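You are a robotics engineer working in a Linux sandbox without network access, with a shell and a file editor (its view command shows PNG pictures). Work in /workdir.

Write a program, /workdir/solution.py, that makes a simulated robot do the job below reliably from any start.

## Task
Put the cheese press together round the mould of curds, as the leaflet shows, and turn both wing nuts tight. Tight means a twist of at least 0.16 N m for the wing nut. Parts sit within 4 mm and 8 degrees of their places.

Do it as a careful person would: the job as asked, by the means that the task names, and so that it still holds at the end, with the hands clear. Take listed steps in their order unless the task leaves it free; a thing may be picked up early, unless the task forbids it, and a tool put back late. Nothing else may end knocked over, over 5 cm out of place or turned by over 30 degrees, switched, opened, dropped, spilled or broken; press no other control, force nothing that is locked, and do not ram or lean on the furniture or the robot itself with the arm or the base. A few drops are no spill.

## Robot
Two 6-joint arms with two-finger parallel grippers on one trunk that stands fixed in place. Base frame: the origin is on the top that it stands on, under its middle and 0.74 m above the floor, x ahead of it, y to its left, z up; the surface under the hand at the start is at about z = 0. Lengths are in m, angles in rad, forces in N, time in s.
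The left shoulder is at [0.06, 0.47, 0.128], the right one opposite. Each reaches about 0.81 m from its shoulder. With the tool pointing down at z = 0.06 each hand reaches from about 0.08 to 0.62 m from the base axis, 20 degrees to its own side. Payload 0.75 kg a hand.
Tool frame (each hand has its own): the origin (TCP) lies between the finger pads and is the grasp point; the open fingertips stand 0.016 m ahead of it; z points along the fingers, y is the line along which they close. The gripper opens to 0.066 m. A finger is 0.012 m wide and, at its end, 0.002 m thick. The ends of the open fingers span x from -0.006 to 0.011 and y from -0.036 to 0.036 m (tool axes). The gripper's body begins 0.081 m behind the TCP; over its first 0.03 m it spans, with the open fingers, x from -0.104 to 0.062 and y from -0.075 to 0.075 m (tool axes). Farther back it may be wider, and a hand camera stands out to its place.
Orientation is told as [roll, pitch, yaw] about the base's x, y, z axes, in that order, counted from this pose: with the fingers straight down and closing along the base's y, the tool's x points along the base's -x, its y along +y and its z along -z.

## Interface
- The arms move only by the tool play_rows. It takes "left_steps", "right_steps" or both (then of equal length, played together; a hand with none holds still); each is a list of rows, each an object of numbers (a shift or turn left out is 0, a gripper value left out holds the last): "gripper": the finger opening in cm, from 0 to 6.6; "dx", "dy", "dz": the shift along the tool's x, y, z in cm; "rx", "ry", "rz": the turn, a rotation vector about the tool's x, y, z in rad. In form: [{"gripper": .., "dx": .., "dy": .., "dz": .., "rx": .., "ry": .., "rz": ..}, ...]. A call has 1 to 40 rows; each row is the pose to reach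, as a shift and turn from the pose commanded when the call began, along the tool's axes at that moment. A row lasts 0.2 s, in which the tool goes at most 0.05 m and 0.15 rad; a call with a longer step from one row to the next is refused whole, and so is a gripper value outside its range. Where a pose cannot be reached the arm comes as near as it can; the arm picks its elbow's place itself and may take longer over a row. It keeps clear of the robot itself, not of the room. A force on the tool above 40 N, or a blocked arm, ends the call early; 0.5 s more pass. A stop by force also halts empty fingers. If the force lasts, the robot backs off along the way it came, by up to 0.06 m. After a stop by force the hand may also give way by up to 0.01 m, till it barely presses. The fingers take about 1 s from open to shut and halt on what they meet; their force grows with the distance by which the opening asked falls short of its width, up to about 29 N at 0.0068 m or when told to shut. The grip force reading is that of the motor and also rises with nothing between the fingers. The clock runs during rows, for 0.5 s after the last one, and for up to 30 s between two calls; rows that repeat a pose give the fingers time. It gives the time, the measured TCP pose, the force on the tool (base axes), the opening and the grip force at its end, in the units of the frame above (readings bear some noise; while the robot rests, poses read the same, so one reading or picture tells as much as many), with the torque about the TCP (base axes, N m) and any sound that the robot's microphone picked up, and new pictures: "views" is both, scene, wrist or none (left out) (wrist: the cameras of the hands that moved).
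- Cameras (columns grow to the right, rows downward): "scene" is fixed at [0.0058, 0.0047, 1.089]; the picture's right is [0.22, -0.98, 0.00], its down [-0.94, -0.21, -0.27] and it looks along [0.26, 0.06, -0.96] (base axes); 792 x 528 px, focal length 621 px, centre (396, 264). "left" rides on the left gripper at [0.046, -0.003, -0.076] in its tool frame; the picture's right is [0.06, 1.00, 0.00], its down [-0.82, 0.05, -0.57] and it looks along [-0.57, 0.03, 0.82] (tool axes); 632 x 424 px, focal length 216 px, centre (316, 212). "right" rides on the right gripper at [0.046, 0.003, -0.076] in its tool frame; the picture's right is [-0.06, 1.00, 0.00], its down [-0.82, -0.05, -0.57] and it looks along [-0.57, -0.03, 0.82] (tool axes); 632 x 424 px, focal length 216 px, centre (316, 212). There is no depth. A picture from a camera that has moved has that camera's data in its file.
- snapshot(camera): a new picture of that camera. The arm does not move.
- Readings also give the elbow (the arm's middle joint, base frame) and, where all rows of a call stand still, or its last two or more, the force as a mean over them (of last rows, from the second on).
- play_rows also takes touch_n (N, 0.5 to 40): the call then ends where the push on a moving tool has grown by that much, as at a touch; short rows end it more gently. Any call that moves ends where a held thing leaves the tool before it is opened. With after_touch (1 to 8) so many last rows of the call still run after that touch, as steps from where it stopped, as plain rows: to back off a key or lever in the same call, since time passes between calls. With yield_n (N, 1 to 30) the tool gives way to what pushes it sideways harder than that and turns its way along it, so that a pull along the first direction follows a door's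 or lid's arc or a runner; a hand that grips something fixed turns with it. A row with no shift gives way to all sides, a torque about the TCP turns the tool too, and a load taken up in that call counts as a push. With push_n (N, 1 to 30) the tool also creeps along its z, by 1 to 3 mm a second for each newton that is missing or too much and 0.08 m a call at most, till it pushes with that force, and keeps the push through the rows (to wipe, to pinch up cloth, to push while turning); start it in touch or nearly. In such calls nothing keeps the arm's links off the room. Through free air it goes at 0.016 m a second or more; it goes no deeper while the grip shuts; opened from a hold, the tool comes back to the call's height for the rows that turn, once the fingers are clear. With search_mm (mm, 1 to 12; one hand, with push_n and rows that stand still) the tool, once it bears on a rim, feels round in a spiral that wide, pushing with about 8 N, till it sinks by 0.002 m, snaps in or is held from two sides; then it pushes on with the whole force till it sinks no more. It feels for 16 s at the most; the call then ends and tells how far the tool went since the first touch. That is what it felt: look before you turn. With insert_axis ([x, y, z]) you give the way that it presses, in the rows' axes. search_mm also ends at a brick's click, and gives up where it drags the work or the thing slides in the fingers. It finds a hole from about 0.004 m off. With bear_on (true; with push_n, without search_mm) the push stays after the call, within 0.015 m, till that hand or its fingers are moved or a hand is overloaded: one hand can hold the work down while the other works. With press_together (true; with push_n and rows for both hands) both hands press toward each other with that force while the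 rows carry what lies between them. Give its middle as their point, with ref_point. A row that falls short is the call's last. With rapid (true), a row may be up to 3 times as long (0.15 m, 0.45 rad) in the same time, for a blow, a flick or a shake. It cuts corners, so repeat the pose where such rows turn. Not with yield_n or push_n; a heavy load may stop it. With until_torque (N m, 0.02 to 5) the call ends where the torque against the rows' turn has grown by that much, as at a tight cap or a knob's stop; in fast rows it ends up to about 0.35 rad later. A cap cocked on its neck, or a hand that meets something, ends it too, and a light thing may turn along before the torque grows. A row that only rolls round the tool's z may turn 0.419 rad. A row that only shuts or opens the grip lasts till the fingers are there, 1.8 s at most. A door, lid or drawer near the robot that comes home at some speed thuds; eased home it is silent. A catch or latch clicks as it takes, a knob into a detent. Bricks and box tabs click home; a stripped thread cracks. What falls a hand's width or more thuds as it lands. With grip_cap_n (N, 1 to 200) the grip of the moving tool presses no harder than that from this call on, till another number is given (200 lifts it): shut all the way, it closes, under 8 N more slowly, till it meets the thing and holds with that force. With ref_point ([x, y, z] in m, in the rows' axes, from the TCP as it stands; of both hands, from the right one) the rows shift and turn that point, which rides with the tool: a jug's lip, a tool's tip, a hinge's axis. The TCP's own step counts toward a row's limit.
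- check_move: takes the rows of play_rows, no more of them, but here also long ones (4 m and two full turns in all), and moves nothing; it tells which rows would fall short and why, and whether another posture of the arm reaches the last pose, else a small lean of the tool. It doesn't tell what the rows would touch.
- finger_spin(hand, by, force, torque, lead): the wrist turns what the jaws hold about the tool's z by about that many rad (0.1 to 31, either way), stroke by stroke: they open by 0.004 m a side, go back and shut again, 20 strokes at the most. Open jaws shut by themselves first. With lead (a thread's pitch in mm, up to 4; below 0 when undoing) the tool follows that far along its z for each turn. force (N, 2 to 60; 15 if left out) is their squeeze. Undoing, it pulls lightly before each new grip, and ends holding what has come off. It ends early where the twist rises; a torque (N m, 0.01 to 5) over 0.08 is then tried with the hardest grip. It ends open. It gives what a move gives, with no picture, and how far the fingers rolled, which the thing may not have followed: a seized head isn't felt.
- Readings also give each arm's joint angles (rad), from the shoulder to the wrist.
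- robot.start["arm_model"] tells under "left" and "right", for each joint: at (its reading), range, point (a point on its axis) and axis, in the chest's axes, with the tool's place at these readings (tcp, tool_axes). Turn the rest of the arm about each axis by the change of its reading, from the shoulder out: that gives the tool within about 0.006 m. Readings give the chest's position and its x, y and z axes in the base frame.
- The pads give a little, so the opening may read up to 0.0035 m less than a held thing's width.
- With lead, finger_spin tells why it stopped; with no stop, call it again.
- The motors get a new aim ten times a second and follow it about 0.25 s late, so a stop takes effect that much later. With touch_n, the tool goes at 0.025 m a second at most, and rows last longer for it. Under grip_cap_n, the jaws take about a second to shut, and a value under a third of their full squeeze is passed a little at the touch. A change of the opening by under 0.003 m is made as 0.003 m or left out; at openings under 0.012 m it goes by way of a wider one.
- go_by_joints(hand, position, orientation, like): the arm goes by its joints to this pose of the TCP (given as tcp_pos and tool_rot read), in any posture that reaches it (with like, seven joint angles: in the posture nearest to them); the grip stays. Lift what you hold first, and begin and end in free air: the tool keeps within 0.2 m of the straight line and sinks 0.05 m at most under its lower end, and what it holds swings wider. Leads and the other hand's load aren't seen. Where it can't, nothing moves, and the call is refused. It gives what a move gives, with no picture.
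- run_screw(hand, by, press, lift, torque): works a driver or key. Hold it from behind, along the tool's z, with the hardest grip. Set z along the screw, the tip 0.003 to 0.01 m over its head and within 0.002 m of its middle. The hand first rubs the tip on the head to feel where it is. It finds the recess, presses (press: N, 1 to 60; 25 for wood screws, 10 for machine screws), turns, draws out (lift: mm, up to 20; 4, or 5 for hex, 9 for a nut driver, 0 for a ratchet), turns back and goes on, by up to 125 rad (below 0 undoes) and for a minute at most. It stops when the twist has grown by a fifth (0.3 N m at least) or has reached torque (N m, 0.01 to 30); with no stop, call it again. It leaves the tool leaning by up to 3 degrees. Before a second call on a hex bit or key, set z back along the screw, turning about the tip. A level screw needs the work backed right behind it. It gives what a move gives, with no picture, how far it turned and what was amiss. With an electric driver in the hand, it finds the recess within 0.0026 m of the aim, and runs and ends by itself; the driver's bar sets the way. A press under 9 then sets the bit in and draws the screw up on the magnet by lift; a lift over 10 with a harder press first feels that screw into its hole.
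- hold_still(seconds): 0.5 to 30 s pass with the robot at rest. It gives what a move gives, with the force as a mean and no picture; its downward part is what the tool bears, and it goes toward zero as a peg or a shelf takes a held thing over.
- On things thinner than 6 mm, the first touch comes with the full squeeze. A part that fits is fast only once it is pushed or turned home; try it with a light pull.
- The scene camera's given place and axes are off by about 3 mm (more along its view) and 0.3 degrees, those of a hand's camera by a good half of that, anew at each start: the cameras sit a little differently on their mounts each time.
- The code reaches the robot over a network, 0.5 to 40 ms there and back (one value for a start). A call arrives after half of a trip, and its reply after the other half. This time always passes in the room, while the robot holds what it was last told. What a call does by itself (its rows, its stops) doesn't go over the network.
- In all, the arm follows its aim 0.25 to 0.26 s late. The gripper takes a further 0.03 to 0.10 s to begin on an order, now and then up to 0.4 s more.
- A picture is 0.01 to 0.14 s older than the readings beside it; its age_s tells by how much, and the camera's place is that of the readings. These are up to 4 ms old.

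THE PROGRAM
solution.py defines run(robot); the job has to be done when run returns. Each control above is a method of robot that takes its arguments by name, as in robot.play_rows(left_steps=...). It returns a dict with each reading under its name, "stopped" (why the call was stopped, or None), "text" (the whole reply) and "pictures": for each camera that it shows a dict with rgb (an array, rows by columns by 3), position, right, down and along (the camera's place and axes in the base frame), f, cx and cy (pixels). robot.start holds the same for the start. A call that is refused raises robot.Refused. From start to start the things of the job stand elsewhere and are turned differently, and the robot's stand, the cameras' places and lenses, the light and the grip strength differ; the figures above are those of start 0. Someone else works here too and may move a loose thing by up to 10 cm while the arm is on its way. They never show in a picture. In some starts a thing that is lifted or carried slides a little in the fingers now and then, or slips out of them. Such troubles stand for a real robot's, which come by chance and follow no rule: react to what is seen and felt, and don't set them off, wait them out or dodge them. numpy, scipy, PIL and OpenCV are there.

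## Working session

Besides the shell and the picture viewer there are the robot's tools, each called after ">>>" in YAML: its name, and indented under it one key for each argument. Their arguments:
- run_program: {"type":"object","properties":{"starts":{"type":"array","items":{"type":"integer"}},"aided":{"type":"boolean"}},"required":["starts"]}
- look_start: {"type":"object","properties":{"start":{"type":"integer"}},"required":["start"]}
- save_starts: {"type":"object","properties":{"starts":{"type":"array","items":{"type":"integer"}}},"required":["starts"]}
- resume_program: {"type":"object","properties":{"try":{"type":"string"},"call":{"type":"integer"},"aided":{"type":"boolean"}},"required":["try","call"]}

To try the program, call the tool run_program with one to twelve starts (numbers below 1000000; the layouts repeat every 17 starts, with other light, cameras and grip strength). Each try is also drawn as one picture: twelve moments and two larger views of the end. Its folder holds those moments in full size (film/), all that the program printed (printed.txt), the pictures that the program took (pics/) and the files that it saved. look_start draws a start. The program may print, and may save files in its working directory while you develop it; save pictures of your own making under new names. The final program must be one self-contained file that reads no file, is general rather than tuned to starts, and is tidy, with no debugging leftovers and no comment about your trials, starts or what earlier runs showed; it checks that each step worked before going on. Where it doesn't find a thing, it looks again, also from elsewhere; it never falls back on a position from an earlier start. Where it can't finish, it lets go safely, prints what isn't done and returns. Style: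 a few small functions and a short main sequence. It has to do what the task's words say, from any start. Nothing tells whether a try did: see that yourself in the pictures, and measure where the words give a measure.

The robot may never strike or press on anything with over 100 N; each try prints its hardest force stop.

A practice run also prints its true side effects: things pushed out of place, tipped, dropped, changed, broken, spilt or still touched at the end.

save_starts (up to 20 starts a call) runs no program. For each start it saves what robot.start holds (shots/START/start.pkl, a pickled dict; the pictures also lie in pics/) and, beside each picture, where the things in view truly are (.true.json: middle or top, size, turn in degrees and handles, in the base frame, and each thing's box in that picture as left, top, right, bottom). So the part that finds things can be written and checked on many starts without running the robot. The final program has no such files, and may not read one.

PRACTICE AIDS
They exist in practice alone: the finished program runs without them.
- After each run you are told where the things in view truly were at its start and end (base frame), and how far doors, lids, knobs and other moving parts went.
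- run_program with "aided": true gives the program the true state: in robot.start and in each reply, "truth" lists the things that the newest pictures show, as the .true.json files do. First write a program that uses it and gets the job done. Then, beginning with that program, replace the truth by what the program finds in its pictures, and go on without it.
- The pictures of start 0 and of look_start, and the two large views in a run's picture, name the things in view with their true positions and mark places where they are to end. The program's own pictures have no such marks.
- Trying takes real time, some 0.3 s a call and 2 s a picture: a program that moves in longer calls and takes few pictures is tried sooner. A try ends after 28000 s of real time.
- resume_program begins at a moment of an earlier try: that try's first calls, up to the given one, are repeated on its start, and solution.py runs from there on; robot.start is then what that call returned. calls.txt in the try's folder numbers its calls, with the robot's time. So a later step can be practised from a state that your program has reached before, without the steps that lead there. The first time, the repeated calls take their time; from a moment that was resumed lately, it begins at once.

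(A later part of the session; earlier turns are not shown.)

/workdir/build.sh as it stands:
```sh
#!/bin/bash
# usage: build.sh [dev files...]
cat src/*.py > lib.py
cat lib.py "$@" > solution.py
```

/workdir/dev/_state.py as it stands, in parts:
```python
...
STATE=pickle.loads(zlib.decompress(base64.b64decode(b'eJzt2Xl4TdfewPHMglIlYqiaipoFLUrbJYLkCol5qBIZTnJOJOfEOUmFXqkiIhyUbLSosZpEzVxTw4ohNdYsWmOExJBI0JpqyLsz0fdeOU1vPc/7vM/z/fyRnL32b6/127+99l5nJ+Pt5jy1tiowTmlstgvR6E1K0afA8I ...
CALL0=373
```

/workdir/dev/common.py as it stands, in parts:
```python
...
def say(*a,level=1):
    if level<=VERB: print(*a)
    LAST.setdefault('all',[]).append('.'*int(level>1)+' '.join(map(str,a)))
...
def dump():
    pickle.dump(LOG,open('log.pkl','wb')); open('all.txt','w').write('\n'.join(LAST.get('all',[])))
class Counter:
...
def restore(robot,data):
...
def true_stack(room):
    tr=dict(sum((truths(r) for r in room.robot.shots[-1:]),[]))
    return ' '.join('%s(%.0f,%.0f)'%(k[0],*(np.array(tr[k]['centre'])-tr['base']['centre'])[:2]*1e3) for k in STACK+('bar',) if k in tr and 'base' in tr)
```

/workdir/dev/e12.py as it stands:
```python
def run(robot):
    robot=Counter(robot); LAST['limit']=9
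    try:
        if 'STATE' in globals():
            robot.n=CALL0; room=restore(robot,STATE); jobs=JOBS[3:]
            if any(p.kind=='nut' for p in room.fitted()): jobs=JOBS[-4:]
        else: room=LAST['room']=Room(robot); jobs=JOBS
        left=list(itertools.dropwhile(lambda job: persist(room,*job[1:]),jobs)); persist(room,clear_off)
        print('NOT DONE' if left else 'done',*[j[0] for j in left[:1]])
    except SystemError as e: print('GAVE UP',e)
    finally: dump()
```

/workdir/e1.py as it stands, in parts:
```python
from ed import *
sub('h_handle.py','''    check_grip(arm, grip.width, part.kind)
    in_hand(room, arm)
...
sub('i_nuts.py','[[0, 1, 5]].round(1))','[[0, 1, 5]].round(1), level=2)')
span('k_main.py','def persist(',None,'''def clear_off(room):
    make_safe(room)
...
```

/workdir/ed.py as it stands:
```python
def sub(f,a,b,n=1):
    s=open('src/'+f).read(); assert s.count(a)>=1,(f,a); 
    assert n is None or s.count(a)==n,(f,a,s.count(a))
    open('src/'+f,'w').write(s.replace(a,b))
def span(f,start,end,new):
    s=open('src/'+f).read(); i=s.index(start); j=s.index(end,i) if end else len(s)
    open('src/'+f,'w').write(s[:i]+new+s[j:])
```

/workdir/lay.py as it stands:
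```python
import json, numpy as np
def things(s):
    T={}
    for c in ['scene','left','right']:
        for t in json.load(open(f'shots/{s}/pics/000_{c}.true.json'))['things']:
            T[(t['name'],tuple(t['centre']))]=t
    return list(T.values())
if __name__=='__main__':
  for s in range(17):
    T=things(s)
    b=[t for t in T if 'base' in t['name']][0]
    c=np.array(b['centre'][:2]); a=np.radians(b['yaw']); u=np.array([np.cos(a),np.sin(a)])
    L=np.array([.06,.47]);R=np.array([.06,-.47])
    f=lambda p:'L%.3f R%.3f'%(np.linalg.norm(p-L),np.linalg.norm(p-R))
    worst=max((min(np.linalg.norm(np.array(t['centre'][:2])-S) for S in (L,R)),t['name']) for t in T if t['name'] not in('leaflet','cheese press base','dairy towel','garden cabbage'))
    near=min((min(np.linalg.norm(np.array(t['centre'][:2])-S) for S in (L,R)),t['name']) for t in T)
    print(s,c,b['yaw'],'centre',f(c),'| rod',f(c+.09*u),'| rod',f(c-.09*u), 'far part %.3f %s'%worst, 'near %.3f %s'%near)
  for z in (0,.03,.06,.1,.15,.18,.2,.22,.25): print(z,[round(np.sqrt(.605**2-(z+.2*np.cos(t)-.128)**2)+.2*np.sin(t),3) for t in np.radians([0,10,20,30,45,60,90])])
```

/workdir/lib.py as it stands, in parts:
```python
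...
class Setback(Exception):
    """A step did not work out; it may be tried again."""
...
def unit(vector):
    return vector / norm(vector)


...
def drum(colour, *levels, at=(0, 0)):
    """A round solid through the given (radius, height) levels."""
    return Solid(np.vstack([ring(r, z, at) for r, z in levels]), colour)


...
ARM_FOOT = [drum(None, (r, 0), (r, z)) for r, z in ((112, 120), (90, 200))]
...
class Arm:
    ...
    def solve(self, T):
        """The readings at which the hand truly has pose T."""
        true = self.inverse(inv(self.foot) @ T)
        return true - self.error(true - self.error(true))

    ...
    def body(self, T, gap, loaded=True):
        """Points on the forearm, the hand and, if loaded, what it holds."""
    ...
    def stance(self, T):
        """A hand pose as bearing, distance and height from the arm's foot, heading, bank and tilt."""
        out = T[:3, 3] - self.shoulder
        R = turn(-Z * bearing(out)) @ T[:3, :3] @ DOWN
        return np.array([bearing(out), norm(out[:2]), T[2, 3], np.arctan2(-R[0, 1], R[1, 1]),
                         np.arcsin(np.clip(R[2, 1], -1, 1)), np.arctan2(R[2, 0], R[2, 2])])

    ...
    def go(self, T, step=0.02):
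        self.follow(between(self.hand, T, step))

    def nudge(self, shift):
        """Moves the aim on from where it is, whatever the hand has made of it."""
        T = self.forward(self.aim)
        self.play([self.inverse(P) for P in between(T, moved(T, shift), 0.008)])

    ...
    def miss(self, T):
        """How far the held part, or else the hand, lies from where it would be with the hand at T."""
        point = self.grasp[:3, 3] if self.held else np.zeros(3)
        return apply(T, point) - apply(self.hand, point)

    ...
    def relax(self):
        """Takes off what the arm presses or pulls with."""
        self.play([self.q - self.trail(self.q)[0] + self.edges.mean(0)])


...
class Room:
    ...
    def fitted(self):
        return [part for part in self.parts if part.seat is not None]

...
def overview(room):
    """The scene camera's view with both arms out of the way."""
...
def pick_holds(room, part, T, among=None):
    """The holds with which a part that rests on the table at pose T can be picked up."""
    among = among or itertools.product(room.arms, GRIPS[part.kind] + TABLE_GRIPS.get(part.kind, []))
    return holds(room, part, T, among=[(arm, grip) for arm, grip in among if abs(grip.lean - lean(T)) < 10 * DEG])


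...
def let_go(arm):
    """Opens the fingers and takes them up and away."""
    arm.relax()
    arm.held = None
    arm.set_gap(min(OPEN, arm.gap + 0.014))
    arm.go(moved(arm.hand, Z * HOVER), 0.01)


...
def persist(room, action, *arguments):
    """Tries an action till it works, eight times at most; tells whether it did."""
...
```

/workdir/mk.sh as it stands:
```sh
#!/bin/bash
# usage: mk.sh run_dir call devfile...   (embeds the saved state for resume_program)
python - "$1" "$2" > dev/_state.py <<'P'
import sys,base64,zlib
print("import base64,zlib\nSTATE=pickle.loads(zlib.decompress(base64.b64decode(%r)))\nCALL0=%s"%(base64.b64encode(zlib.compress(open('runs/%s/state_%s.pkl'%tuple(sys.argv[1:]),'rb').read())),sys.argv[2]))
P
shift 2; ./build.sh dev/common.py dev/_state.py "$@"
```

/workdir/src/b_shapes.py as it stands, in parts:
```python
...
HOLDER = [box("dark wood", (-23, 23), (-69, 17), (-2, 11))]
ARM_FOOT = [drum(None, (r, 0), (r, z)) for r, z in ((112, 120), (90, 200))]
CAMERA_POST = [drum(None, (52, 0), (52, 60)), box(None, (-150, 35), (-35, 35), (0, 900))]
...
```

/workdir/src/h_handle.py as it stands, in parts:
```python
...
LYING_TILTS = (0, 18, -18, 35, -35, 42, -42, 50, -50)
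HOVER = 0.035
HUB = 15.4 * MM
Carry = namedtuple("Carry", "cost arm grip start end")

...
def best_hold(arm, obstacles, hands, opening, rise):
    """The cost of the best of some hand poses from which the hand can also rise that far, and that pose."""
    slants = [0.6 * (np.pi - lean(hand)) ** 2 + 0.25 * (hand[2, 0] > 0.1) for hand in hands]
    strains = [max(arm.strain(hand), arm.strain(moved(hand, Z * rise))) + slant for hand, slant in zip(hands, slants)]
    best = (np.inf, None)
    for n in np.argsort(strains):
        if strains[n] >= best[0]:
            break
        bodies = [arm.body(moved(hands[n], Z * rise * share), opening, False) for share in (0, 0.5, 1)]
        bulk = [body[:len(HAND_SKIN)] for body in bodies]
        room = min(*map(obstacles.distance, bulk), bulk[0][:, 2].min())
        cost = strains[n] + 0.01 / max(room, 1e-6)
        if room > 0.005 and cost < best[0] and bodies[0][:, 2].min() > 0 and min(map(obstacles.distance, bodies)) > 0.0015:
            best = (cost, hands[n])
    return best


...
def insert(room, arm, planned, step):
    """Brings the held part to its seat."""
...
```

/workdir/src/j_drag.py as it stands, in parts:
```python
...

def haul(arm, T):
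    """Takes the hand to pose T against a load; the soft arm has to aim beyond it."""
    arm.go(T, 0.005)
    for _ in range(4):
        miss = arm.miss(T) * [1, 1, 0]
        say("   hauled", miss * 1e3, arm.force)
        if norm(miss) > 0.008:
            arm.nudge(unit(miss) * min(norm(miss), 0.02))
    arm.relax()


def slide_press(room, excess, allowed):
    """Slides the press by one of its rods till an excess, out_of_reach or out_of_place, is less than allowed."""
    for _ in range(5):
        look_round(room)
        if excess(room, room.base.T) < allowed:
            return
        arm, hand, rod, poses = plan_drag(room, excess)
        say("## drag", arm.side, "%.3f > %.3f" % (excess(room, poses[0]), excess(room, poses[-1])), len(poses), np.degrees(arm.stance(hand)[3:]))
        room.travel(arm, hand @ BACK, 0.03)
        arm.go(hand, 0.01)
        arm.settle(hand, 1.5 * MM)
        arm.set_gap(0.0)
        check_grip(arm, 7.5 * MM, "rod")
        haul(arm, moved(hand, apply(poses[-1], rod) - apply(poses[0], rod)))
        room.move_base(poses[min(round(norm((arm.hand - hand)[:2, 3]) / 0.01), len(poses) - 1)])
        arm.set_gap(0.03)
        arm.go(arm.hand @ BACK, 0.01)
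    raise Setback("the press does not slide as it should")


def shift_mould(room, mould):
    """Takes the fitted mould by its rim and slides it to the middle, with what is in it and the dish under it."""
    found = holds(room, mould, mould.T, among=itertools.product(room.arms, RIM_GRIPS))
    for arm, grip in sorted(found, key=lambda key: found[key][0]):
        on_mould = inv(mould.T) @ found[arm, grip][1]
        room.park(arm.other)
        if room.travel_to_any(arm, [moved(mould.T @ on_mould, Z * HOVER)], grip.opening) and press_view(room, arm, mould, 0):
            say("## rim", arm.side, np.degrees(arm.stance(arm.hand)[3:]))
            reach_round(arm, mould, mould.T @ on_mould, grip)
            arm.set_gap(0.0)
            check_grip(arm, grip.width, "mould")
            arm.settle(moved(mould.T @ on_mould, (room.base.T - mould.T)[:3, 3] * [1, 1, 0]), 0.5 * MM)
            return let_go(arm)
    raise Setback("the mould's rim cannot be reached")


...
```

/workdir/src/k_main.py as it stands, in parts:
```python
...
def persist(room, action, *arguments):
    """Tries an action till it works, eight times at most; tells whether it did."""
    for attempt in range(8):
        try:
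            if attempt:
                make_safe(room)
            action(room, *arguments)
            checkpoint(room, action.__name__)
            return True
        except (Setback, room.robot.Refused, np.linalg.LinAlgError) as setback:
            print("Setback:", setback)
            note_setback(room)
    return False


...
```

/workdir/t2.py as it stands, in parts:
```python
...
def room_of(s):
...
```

```bash
cd /workdir && grep -n "^## \|SETBACK" runs/038_start8/all.txt | tail -14; cat dev/e13.py; cat > t27.py <<'E'
from t2 import *
OLD=[drum(None, (r, 0), (r, z)) for r, z in ((112, 30), (85, 90), (68, 200))]
for s in range(17):
    room=room_of(s)
    for p in room.parts:
        d=min(norm((a.shoulder-p.T[:3,3])[:2]) for a in room.arms)
        if d<.2:
            H=pick_holds(room,p,p.T); keep=room.fixed
            room.fixed=[(OLD if sh is ARM_FOOT else sh,T) for sh,T in keep]; G=pick_holds(room,p,p.T); room.fixed=keep
            print(s,p.kind,p.T[:2,3].round(3),'%.3f'%d,len(H),len(G))
            if p.kind=='nut':
                for (a,g),(c,h) in sorted(G.items(),key=lambda x:x[1][0])[:9]:
                    b=a.body(h,g.opening); r=norm((b-a.shoulder)[:,:2],axis=1)
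                    print('    ',a.side,'%.1f'%c,np.degrees(a.stance(h)[3:]).round(),(a,g) in H,[round(r[(b[:,2]>z)&(b[:,2]<z+.04)].min(initial=1)*1e3) for z in np.arange(0,.2,.04)],a.solve(h).round(2))
E
python t27.py
```

```text
544:## collar right cost 3.0 pick [ 7.  0. 22.] put [ 1.  0. 22.] 
553:SETBACK call 733 log 102: the fingers do not get round the collar
560:## collar left cost 3.0 pick [-122.    0.   22.] put [ 1.  0. 22.] 
608:## collar right cost 3.2 pick [53.  0. 32.] put [ 1.  0. 32.] 
654:## drag right 0.053 > -0.002 7 [60.44  0.   60.  ]
669:## nut left cost 9.8 pick [-87.  -0.  50.] put [ 66. -27. -40.] RELAY
702:## nut right cost 2.9 pick [-12.   0.   0.] put [-6.  0.  0.] 
746:## nut right cost 10.1 pick [-68.  -0. -42.] put [-61. -27.  48.] RELAY
753:SETBACK call 1021 log 139: the fingers do not get round the nut
758:## nut right cost 10.2 pick [111.  -0.  50.] put [-71.  27. -40.] RELAY
788:## nut right cost 2.6 pick [20.  0.  0.] put [1. 0. 0.] 
795:SETBACK call 1103 log 147: the fingers do not get round the nut
800:## nut right cost 5.1 pick [20.  0.  0.] put [1. 0. 0.] 
1065:## drag right 0.062 > 0.004 7 [60.48  0.   60.  ]
def run(robot):
    robot=Counter(robot)
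    try:
        room=LAST['room']=Room(robot); get_ready(room); persist(room,survey); persist(room,take_stock); checkpoint(room,'surveyed')
        for trial in range(12):
            try:
                look_round(room); nuts=find(room,'nut')
                part=sorted(nuts,key=lambda p:p.T[1,3])[trial%len(nuts)]
                tr=[t for n,t in truths(robot.snapshot(camera='scene')) if n=='nut']; t=min(tr,key=lambda t:norm(t['centre']-part.T[:3,3]))
                if lean(part.T)<1:
                    starts=holds(room,part,part.T,among=[(a,g) for a in room.arms for g in TABLE_GRIPS['nut']]); want=LYING
                else: starts=pick_holds(room,part,part.T); want=LYING if trial%6<4 else np.eye(4)
                for want in (want,LYING):
                    ends={}
                    for T in itertools.islice((T for T in free_places(room,part) if abs(lean(T)-lean(want))<.1),12):
                        for k,v in holds(room,part,T,among=starts).items():
                            if k not in ends or v[0]<ends[k][0]: ends[k]=v
                    cs=[c for c in carries(starts,ends)[:5] if has_way(room,part,c,HOVER)]
                    if cs: break
                c=cs[room.random.integers(len(cs))]; rest=c.end@inv(c.start)@part.T
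                say('T',trial,'log',len(LOG),'lean %.0f true top %.0f > %.0f'%(lean(part.T)/DEG,t['foot_top_z'][1]*1e3,lean(rest)/DEG)); note_plan(part,c,False)
                if lean(part.T)<1: c.grip.beyond=0
                try: pick(room,part,c)
                finally: c.grip.beyond=3*MM
                arm=c.arm; hand=rest@inv(arm.grasp); room.travel(arm,moved(hand,Z*HOVER)); say('gap later',arm.gap); arm.go(moved(hand,Z*.012)); left=arm.sink(moved(hand,-Z*.003),2*MM)
                if trial%2: holds_fast(arm); arm.sink(moved(hand,-Z*.003),2*MM)
                say('put left %.1f'%(left*1e3-3),(rest[:2,3]*1e3).round())
                part.T,part.checked=rest,False; let_go(arm)
            except (Setback,ValueError) as e:
                say('T',trial,'setback',e); make_safe(room)
    except (SystemError,Setback) as e: print('GAVE UP',e)
    finally: dump()
1 block [ 0.14 -0.3 ] 0.188 9 9
2 mould [ 0.11 -0.3 ] 0.175 28 28
2 nut [ 0.25 -0.44] 0.194 9 15
     right 1.4 [ -1.  -0. -18.] True [166, 164, 141, 149, 194] [ 0.13 -0.06  2.48  0.    1.04  0.01]
     right 1.5 [-61.  -0. -18.] True [163, 137, 122, 127, 164] [ 0.01 -0.1   2.52  0.28  0.95  0.63]
     right 1.6 [-60.  -0. -35.] True [167, 150, 141, 183, 203] [-0.14  0.11  2.4   0.4   1.16  0.41]
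     right 1.6 [-1. -0. -0.] False [156, 143, 113, 145, 145] [ 0.13 -0.31  2.68 -0.    0.77  0.01]
     right 1.6 [117.  -0.  18.] False [161, 137, 117, 121, 144] [ 0.03 -0.11  2.53  0.29  0.96 -2.49]
     right 1.6 [-62.  -0.   0.] False [154, 126, 105, 113, 135] [ 0.26 -0.25  2.63 -0.    0.76  1.08]
     right 1.7 [ -1.  -0. -35.] True [166, 178, 171, 186, 246] [0.13 0.17 2.3  0.   1.28 0.  ]
     right 1.7 [118.  -0.  35.] True [166, 150, 136, 152, 153] [-0.13  0.09  2.41  0.41  1.17 -2.72]
     right 1.9 [117.  -0.   0.] False [154, 126, 101, 110, 130] [ 0.29 -0.26  2.64 -0.    0.76 -2.03]
3 dish [0.13 0.29] 0.192 20 20
3 spring [ 0.09 -0.29] 0.187 10 10
4 nut [0.19 0.35] 0.174 5 21
     left 1.6 [-39.  -0. -18.] False [133, 117, 113, 120, 149] [-0.92 -0.15  2.58  0.18  1.    0.38]
     left 1.7 [-39.  -0. -35.] True [139, 136, 139, 156, 199] [-1.02  0.08  2.44  0.24  1.21  0.24]
     left 1.8 [81. -0.  0.] False [151, 126, 103, 109, 134] [-0.62 -0.28  2.65  0.    0.76 -1.41]
     left 1.8 [ 80.  -0. -18.] False [153, 127, 106, 107, 143] [-0.3  -0.17  2.6  -0.36  0.89 -0.84]
     left 1.8 [-97.  -0.   0.] False [151, 126, 104, 109, 135] [-0.65 -0.28  2.66  0.    0.76  1.7 ]
     left 1.9 [-98.  -0.  18.] False [153, 127, 104, 106, 139] [-0.33 -0.18  2.61 -0.36  0.89  2.28]
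     left 2.0 [82. -0. 18.] False [148, 108, 104, 107, 134] [-0.98 -0.24  2.66  0.42  0.83 -2.07]
     left 2.1 [-100.   -0.   35.] False [155, 130, 112, 128, 154] [-0.11  0.    2.53 -0.53  1.08  2.61]
     left 2.1 [-96.  -0. -18.] False [147, 109, 104, 106, 134] [-1.01 -0.23  2.66  0.42  0.83  1.04]
5 dish [0.17 0.32] 0.189 18 18
7 spring [0.14 0.3 ] 0.192 9 9
8 block [ 0.08 -0.29] 0.185 9 9
8 collar [0.1  0.28] 0.199 9 9
8 nut [ 0.18 -0.41] 0.138 0 6
     right 2.2 [-67.  -0. -35.] False [127, 107, 98, 139, 159] [-0.22 -0.    2.56  0.41  1.12  0.4 ]
     right 2.4 [-66.  -0. -42.] False [128, 112, 106, 151, 183] [-0.27  0.1   2.51  0.43  1.2   0.32]
     right 2.4 [112.  -0.  42.] False [127, 113, 102, 121, 123] [-0.26  0.08  2.52  0.44  1.21 -2.81]
     right 2.5 [112.  -0.  35.] False [126, 107, 93, 115, 118] [-0.2  -0.02  2.57  0.42  1.13 -2.73]
     right 2.7 [113.  -0.  50.] False [129, 119, 112, 130, 132] [-0.31  0.19  2.47  0.46  1.29 -2.87]
     right 3.5 [110.  -0.  18.] False [122, 97, 75, 79, 114] [-0.   -0.25  2.67  0.3   0.94 -2.46]
9 nut [ 0.18 -0.32] 0.187 9 19
     right 1.5 [89. -0. -0.] False [162, 137, 115, 121, 146] [ 0.79 -0.24  2.62 -0.    0.76 -1.55]
     right 1.5 [-90.  -0.  -0.] False [162, 137, 115, 121, 146] [ 0.76 -0.24  2.62 -0.    0.76  1.56]
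     right 1.6 [ 30.  -0. -18.] True [148, 137, 132, 139, 170] [ 1.02 -0.1   2.53 -0.14  1.01 -0.29]
     right 1.6 [90. -0. 18.] False [162, 128, 115, 115, 146] [ 0.46 -0.18  2.61  0.4   0.86 -2.16]
     right 1.6 [-91.  -0.  18.] False [162, 130, 115, 115, 147] [ 1.09 -0.18  2.6  -0.4   0.86  2.17]
     right 1.7 [-89.  -0. -18.] False [161, 129, 115, 115, 148] [ 0.43 -0.17  2.6   0.4   0.86  0.95]
     right 1.8 [-88.  -0. -35.] False [159, 124, 117, 154, 164] [0.2  0.   2.55 0.6  1.03 0.58]
     right 1.8 [30. -0.  0.] False [137, 116, 109, 115, 121] [ 0.87 -0.33  2.7  -0.    0.77 -0.53]
     right 1.9 [91. -0. 35.] False [160, 126, 116, 127, 157] [ 0.22 -0.02  2.55  0.6   1.04 -2.55]
10 collar [ 0.17 -0.38] 0.145 4 7
11 nut [ 0.11 -0.29] 0.184 10 23
     right 1.5 [ 33.  -0. -18.] True [145, 131, 130, 137, 164] [ 1.42 -0.11  2.54 -0.15  1.01 -0.33]
     right 1.6 [-86.  -0.  -0.] False [160, 135, 114, 119, 145] [ 1.16 -0.25  2.63  0.    0.76  1.51]
     right 1.6 [92. -0. -0.] False [160, 135, 114, 120, 145] [ 1.19 -0.25  2.63  0.    0.76 -1.6 ]
     right 1.7 [93. -0. 18.] False [161, 132, 113, 113, 146] [ 0.86 -0.18  2.6   0.39  0.87 -2.2 ]
     right 1.7 [-85.  -0. -18.] False [161, 133, 113, 114, 148] [ 0.83 -0.16  2.6   0.38  0.87  0.91]
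     right 1.7 [-87.  -0.  18.] False [159, 124, 113, 114, 144] [ 1.49 -0.19  2.62 -0.41  0.85  2.14]
     right 1.7 [ 33.  -0. -35.] True [149, 151, 155, 168, 215] [ 1.51  0.12  2.39 -0.21  1.23 -0.22]
     right 1.8 [ 91.  -0. -18.] False [158, 124, 113, 114, 145] [ 1.52 -0.18  2.62 -0.41  0.85 -0.98]
     right 1.9 [ 90.  -0. -35.] False [156, 120, 114, 150, 159] [ 1.76 -0.01  2.57 -0.61  1.02 -0.59]
13 nut [0.12 0.31] 0.168 9 13
     left 1.6 [ 25.  -0. -18.] True [136, 127, 117, 124, 159] [-1.16 -0.14  2.57 -0.11  1.01 -0.24]
     left 1.6 [-38.  -0. -18.] False [134, 119, 116, 123, 152] [-1.3  -0.15  2.58  0.17  1.    0.37]
     left 1.6 [ 25.  -0. -35.] True [139, 145, 144, 158, 212] [-1.09  0.1   2.41 -0.15  1.23 -0.16]
     left 2.0 [-37.  -0. -35.] True [140, 138, 142, 158, 202] [-1.4   0.09  2.43  0.23  1.21  0.23]
     left 2.2 [142.  -0.  35.] True [140, 138, 137, 113, 116] [-1.39  0.07  2.44  0.23  1.22 -2.9 ]
     left 2.2 [141.  -0.  18.] False [133, 119, 109, 85, 92] [-1.29 -0.17  2.59  0.17  1.   -2.76]
     left 2.3 [ 25.  -0. -42.] True [139, 149, 156, 172, 230] [-1.08  0.2   2.35 -0.16  1.32 -0.13]
     left 2.5 [-154.   -0.   35.] True [139, 145, 151, 111, 115] [-1.1   0.08  2.42 -0.15  1.24  2.98]
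     left 2.5 [142.  -0.  42.] True [140, 145, 148, 128, 132] [-1.42  0.16  2.38  0.25  1.3  -2.94]
14 nut [ 0.2  -0.36] 0.180 6 10
     right 1.8 [  6.  -0. -18.] True [150, 148, 126, 134, 178] [ 0.74 -0.11  2.53 -0.03  1.03 -0.06]
     right 2.0 [-111.   -0.   18.] False [148, 123, 101, 105, 138] [ 0.84 -0.17  2.59 -0.31  0.94  2.44]
     right 2.0 [-112.   -0.   35.] True [152, 133, 118, 139, 143] [ 1.03  0.04  2.48 -0.44  1.14  2.7 ]
     right 2.3 [ 7. -0.  0.] False [140, 127, 97, 129, 129] [ 0.71 -0.36  2.73 -0.    0.78 -0.11]
     right 2.4 [-113.   -0.   42.] True [153, 138, 126, 147, 149] [ 1.08  0.13  2.44 -0.47  1.22  2.77]
     right 2.6 [68. -0. -0.] False [142, 115, 93, 100, 124] [ 0.57 -0.3   2.67 -0.    0.77 -1.19]
     right 2.7 [  6.  -0. -35.] True [149, 161, 155, 170, 232] [ 0.76  0.13  2.36 -0.04  1.26 -0.04]
     right 2.8 [  6.  -0. -42.] True [149, 165, 168, 185, 242] [ 0.76  0.23  2.3  -0.04  1.35 -0.04]
     right 2.9 [-113.   -0.   50.] True [156, 144, 135, 156, 159] [ 1.13  0.24  2.39 -0.49  1.32  2.83]
16 collar [ 0.03 -0.28] 0.196 9 9
```

```bash
cd /workdir && cat > /tmp/p3.py <<'E'
import sys; sys.path.insert(0,'/workdir')
from ed import *
sub('b_shapes.py','((112, 120), (90, 200))','((112, 30), (88, 110), (74, 200))')
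sub('h_handle.py','''        cost = strains[n] + 0.01 / max(room, 1e-6)
''','''        cramped = max(0, OWN_ROOM - norm((bodies[0] - arm.shoulder)[:, :2], axis=1).min())
        cost = strains[n] + 0.01 / max(room, 1e-6) + 120 * cramped
''')
sub('h_handle.py','''HOVER = 0.035
''','''HOVER = 0.035
OWN_ROOM = 0.117  # the robot may refuse to bring a hand nearer than this to the axis of its arm's foot
''')
E
python /tmp/p3.py && ./build.sh dev/common.py dev/e12.py; export OMP_NUM_THREADS=1; time python t2.py all 2 8 10 4; ./mk.sh 038_start1 871 dev/e12.py
```

```text
2 tra:l12>12/2 dis:r12>12/3 mou:r-45>-45/4 fol:r42>42/4 blo:r12>12/3 bar:r0>0/5 gau:l32>32/4 spr:r0>0/2 spr:l22>22/3 col:r0>0/2 col:l32>32/3 DRAG l 0.053>-0.002 6cm nut:l18>18/17RELAY nut:l50>-40/9RELAY nut:l0>0/3 nut:r-35>-35/17RELAY nut:r50>-40/9RELAY nut:r0>0/2 DRAG r 0.060>0.004 6cm | 95s
8 tra:l0>0/2 dis:l0>0/3 mou:r22>22/3 fol:r12>12/3 blo:r42>42/4 bar:r0>0/4 gau:l32>32/4 spr:r22>22/3 spr:l32>32/3 col:r22>22/3 col:l42>42/4 DRAG r 0.059>-0.001 6cm nut:l50>-40/9RELAY nut:r-0>0/3 nut:r50>-40/10RELAY nut:r-0>0/3 DRAG r 0.060>0.004 6cm | 42s
10 tra:l0>0/2 dis:l12>12/3 mou:r22>22/3 fol:r42>42/3 blo:r42>42/3 bar:l22>22/5 gau:l22>22/3 spr:r32>32/3 spr:l32>32/3 col:l12>12/2 col:r42>42/5 DRAG l 0.125>-0.001 16cm nut:l50>-40/24RELAY nut:l0>0/3 nut:r-42>48/24RELAY nut:l0>0/12 DRAG l 0.160>0.011 16cm | 41s
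4 tra:l0>0/2 dis:l12>12/3 mou:r22>22/3 fol:l32>32/4 blo:r42>42/4 bar:l12>12/4 gau:l22>22/3 spr:l32>32/3 spr:r32>32/3 col:l12>12/2 col:r22>22/2 DRAG r 0.047>-0.002 8cm nut:r50>-40/10RELAY nut:r-0>0/3 nut:l50>-40/10RELAY nut:l0>0/3 DRAG r 0.080>0.006 8cm | 27s
real	1m52.484s
user	3m26.923s
sys	0m0.184s
```

```bash
cd /workdir && cat > /tmp/p3.py <<'E'
import sys; sys.path.insert(0,'/workdir')
from ed import *
sub('h_handle.py','''        cramped = max(0, OWN_ROOM - norm((bodies[0] - arm.shoulder)[:, :2], axis=1).min())
        cost = strains[n] + 0.01 / max(room, 1e-6) + 120 * cramped
''','''        to_foot = norm((bodies[0] - arm.shoulder).clip([-1, -1, 0]), axis=1).min()
        cost = strains[n] + 0.01 / max(room, 1e-6) + 120 * max(0, OWN_ROOM - to_foot)
''')
E
python /tmp/p3.py && ./build.sh dev/common.py dev/e12.py; export OMP_NUM_THREADS=1; time python t2.py all 2 8 10 4; ./mk.sh 038_start1 871 dev/e12.py
```

```text
2 tra:l12>12/2 dis:r12>12/3 mou:r0>0/2 fol:r0>0/3 blo:r12>12/3 bar:r12>12/5 gau:l32>32/3 spr:r12>12/2 spr:l22>22/3 col:r0>0/2 col:l22>22/3 DRAG l 0.053>-0.002 6cm nut:l18>18/17RELAY nut:l50>-40/9RELAY nut:l-0>0/3 nut:r-18>-18/17RELAY nut:r50>-40/9RELAY nut:r-0>0/2 DRAG r 0.060>0.004 6cm | 91s
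8 tra:l0>0/2 dis:l0>0/3 mou:r0>0/2 fol:r12>12/3 blo:r0>0/3 bar:r0>0/4 gau:l32>32/3 spr:r22>22/3 spr:l22>22/3 col:l22>22/3 col:r22>22/3 DRAG r 0.059>-0.001 6cm nut:l50>-40/10RELAY nut:r0>0/3 nut:r50>-40/10RELAY nut:r-0>0/3 DRAG r 0.060>0.004 6cm | 46s
10 tra:l0>0/2 dis:l0>0/2 mou:r22>22/3 fol:r42>42/3 blo:r42>42/3 bar:l22>22/5 gau:l22>22/3 spr:r32>32/3 spr:l32>32/3 col:l32>32/3 col:r-30>-30/4 DRAG l 0.125>-0.001 16cm nut:l-42>48/9RELAY nut:l0>0/2 nut:r50>-40/10RELAY nut:l0>0/3 DRAG l 0.160>0.011 16cm | 37s
4 tra:l0>0/2 dis:l0>0/2 mou:r22>22/3 fol:l32>32/4 blo:r42>42/4 bar:l12>12/4 gau:l22>22/3 spr:l12>12/2 spr:r22>22/3 col:l12>12/2 col:r22>22/2 DRAG r 0.047>-0.002 8cm nut:r50>-40/10RELAY nut:r-0>0/3 nut:l50>-40/10RELAY nut:l0>0/3 DRAG r 0.080>0.006 8cm | 29s
real	1m54.290s
user	3m24.258s
sys	0m0.224s
```

```bash
cd /workdir && cat > dev/e15.py <<'E'
def run(robot):
    robot=Counter(robot); LAST['limit']=4
    try:
        robot.n=CALL0; room=restore(robot,STATE)
        def st(tag): overview(room); say(tag,true_stack(room))
        st('before'); persist(room,slide_press,out_of_reach,.028); st('dragged')
        persist(room,centre_mould); st('centred')
        mould=next(p for p in room.fitted() if p.kind=='mould')
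        persist(room,shift_mould,mould); persist(room,centre_mould); st('again')
        persist(room,slide_press,out_of_place,.037); st('back'); persist(room,centre_mould); st('centred')
        persist(room,clear_off)
    except SystemError as e: print('GAVE UP',e)
    finally: dump()
E
./mk.sh 038_start1 871 dev/e15.py
```

```text
(no output)
```

>>> resume_program:
  try: "038_start1"
  call: 871
  aided: true

```text
start 1: the program ran to its end; ended at 2063 s after 91 calls; force stops 0; side effects: none; picture: runs/042_start1/film.png
truly, at the start (base frame, m): cheese press base middle [0.486, -0.084, 0.1], turned 79.0 degrees; drip tray middle [0.457, 0.138, 0.007], turned 91.0 degrees; draining dish middle [0.276, 0.071, 0.011], turned -29.0 degrees; curd mould middle [0.284, -0.281, 0.035], turned -124.0 degrees; wooden follower middle [0.484, -0.296, 0.015], turned -120.0 degrees; pusher block middle [0.144, -0.302, 0.017], turned -39.0 degrees; pressure bar middle [0.229, -0.139, 0.01], turned -20.0 degrees; pressure gauge middle [0.405, 0.275, 0.036], turned -90.0 degrees; press spring middle [0.573, 0.28, 0.015], turned 46.0 degrees; brass collar middle [0.212, 0.283, 0.004], turned 25.0 degrees; press spring middle [0.466, -0.459, 0.015], turned -92.0 degrees; brass collar middle [0.276, -0.396, 0.004], turned 17.0 degrees; wing nut middle [0.297, 0.212, 0.008], turned -168.0 degrees; wing nut middle [0.364, -0.391, 0.008], turned 64.0 degrees; leaflet middle [0.694, -0.07, 0.133], turned -90.0 degrees
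truly, at the end (base frame, m): cheese press base middle [0.476, -0.08, 0.1], turned 75.0 degrees; drip tray middle [0.476, -0.081, 0.037], turned 17.0 degrees; draining dish middle [0.476, -0.079, 0.044], turned -58.0 degrees; curd mould middle [0.476, -0.08, 0.073], turned -51.0 degrees; wooden follower middle [0.476, -0.079, 0.101], turned -89.0 degrees; pusher block middle [0.476, -0.079, 0.115], turned 82.0 degrees; pressure bar middle [0.476, -0.08, 0.142], turned 75.0 degrees; pressure gauge middle [0.476, -0.081, 0.166], turned -105.0 degrees; press spring middle [0.498, 0.005, 0.167], turned 76.0 degrees; brass collar middle [0.498, 0.005, 0.186], turned 139.0 degrees; press spring middle [0.454, -0.165, 0.167], turned 17.0 degrees; brass collar middle [0.453, -0.165, 0.186], turned 152.0 degrees; wing nut middle [0.297, 0.212, 0.008], turned -168.0 degrees; wing nut middle [0.364, -0.391, 0.008], turned 64.0 degrees
```

```bash
cd /workdir; grep -v "sink\|lookout\|press in\|scene " runs/042*/all.txt | cut -c1-220
```

```text
before t(1,0) d(1,1) m(2,1) f(2,1) b(2,2) b(0,0)
## drag left 0.167 > -0.003 18 [-45.29   0.    60.  ]
.   settle 0 [-0.28  0.13  1.8 ]
.gap 0.0075 0.0075
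   hauled [-22.89 -15.12   0.  ] [-10.7  23.4   5.9]
   hauled [-21.38  -9.66   0.  ] [-3.2 19.9  6.9]
   hauled [13.75 13.79  0.  ] [ 7.7 -2.   1.2]
   hauled [16.15 10.83  0.  ] [ 11.9 -19.8  -3.8]
== slide_press call 891 cpu 5
dragged t(1,-1) d(0,1) m(1,1) f(0,1) b(0,2) b(0,-1)
.[0] 2 views bas 0.92/0.89/674 tra 0.91/0.86/363 dis 0.78/0.65/179 fol 0.00/0.00/0 blo 0.64/0.40/61 bar 0.75/0.74/310 gau 0.90/0.00/31 spr 0.89/0.03/28 spr 0.70/0.00/41 col 0.80/0.78/112 col 0.00/0.00/0 mou 0.85/0.77/385
   believed [-0.5  0.6 38.2 -0.3 -0.1 -0.3] true [ -0.4   1.4  38.  108.   53. ]
   stack t(1,-1) d(0,1) m(1,1) f(0,1) b(0,2) b(0,-1)
== centre_mould call 898 cpu 9
centred t(1,-1) d(0,1) m(1,1) f(0,1) b(0,2) b(0,-1)
## rim right [-52.29  -0.15  41.51]
.   settle 3 [-0.17 -0.94 -0.35]
.   settle 0 [-0.06 -0.03  0.22]
.at grasp [-0.06 -0.03  0.22  0.12 -0.1   0.14]
.gap 0.003 0.003
.   settle 8 [-0.15 -0.36  0.34]
== shift_mould call 927 cpu 12
.[1] 2 views bas 0.93/0.91/654 tra 0.83/0.73/323 dis 0.78/0.72/175 fol 0.00/0.00/0 blo 0.35/0.17/42 bar 0.90/0.61/185 gau 0.53/0.00/4 spr 0.98/0.96/17 spr 0.00/0.00/0 col 0.88/0.85/90 col 0.00/0.00/0 mou 0.81/0.77/439 mo
   believed [-0.2  0.3 38.6 -0.3  0.1 -0.3] true [  0.   0.  38. 108.  54.]
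   stack t(1,-1) d(0,0) m(0,0) f(0,1) b(0,1) b(1,0)
== centre_mould call 933 cpu 15
again t(1,-1) d(0,0) m(0,0) f(0,1) b(0,1) b(1,0)
## drag left 0.174 > 0.009 18 [-30.2   0.   60. ]
.   settle 0 [ 0.87 -0.82  1.01]
.gap 0.0075 0.0075
   hauled [22.64 20.77 -0.  ] [-12.1   0.1   1.7]
   hauled [20.68 19.15 -0.  ] [-16.9  -0.8   1.9]
   hauled [-0.76  0.77 -0.  ] [-14.2   0.2   1.2]
   hauled [-0.76  0.77 -0.  ] [-14.2   0.2   1.2]
== slide_press call 950 cpu 17
back t(0,-1) d(0,1) m(0,0) f(0,1) b(0,1) b(0,0)
.[2] 2 views bas 0.88/0.84/659 tra 0.74/0.68/293 dis 0.79/0.74/161 fol 0.00/0.00/0 blo 0.74/0.60/60 bar 0.86/0.67/211 gau 0.96/0.00/11 spr 0.95/0.90/19 spr 0.00/0.00/0 col 0.87/0.86/111 col 0.00/0.00/0 mou 0.79/0.72/468 
   believed [ 0.3 -0.1 39.   0.2 -0.2 -0.3] true [  0.   0.  38. 108.  54.]
   stack t(0,-1) d(0,1) m(0,0) f(0,1) b(0,1) b(0,0)
== centre_mould call 957 cpu 23
centred t(0,-1) d(0,1) m(0,0) f(0,1) b(0,1) b(0,0)
== clear_off call 962 cpu 23
```

```bash
cd /workdir && for r in runs/037_* runs/038_*; do grep -h "## drag\|hauled" $r/all.txt | sed 's/ *hauled \[\([^]]*\)\].*/\1/' | awk '/drag/{printf "\n%s %s: ",$3,$7; next}{printf "(%.0f,%.0f) ",$1,$2}'; done | head -50
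```

```text
left 14: (-12,-7) (-8,-10) (-7,-10) (3,5) 
left 16: (-9,-4) (-6,-5) (-6,-5) (-6,-5) 
left 16: (-7,-1) (-7,-1) (-7,-1) (-7,-1) 
left 7: (7,7) (6,2) (6,2) (6,2) 
right 8: (-8,2) (-5,3) (-5,3) (-5,3) 
right 16: (2,-6) (2,-6) (2,-6) (2,-6) 
right 19: (-4,-2) (-4,-2) (-4,-2) (-4,-2) 
left 18: (-17,-11) (-17,-8) (8,11) (10,10) 
left 18: (30,25) (24,21) (-4,-0) (-4,-0) 
left 14: (-9,-4) (-5,-7) (-5,-7) (-5,-7) 
left 14: (11,4) (7,7) (7,8) (7,8) 
left 14: (-12,-7) (-8,-10) (-8,-10) (5,6) 
left 15: (16,7) (8,12) (8,12) (8,11) 
right 22: (3,-9) (2,-2) (2,-2) (2,-2) 
right 6: (-5,-1) (-5,-1) (-5,-1) (-5,-1) 
right 22: (6,2) (6,2) (6,2) (6,2) 
left 9: (-9,-2) (-6,-6) (-6,-6) (-6,-6) 
left 9: (-3,-7) (-3,-7) (-3,-7) (-3,-7) 
left 6: (5,7) (5,3) (5,3) (5,3) 
left 6: (2,-8) (-2,-1) (-2,-1) (-2,-1) 
right 7: (-17,9) (-6,6) (-6,5) (6,-6) 
right 7: (21,-7) (11,-9) (0,-3) (0,-3) 
```

```bash
cd /workdir && cat > /tmp/p4.py <<'E'
import sys; sys.path.insert(0,'/workdir')
from ed import *
span('j_drag.py','def haul(','def slide_press','''def haul(arm, T):
    """Takes the hand to pose T against a load; the soft arm has to aim beyond it."""
    onward = unit(arm.miss(T) * [1, 1, 0])
    arm.go(T, 0.005)
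    for _ in range(3):
        say("   hauled", arm.miss(T) * 1e3, arm.force)
        if arm.miss(T) @ onward > 0.014:
            arm.nudge(0.012 * onward)
    arm.relax()


''')
sub('j_drag.py','''            return let_go(arm)
    raise Setback("the mould's rim cannot be reached")
''','''            return let_go(arm)
''')
sub('j_drag.py','''"""Takes the fitted mould by its rim and slides it to the middle, with what is in it and the dish under it."""''','''"""Takes the fitted mould by its rim, if a hand gets there, and slides it to the middle of the base."""''')
sub('k_main.py','np.linalg.LinAlgError','ValueError')
E
python /tmp/p4.py && ./build.sh dev/common.py dev/e12.py && python -c "import solution"
```

```text
(no output)
```

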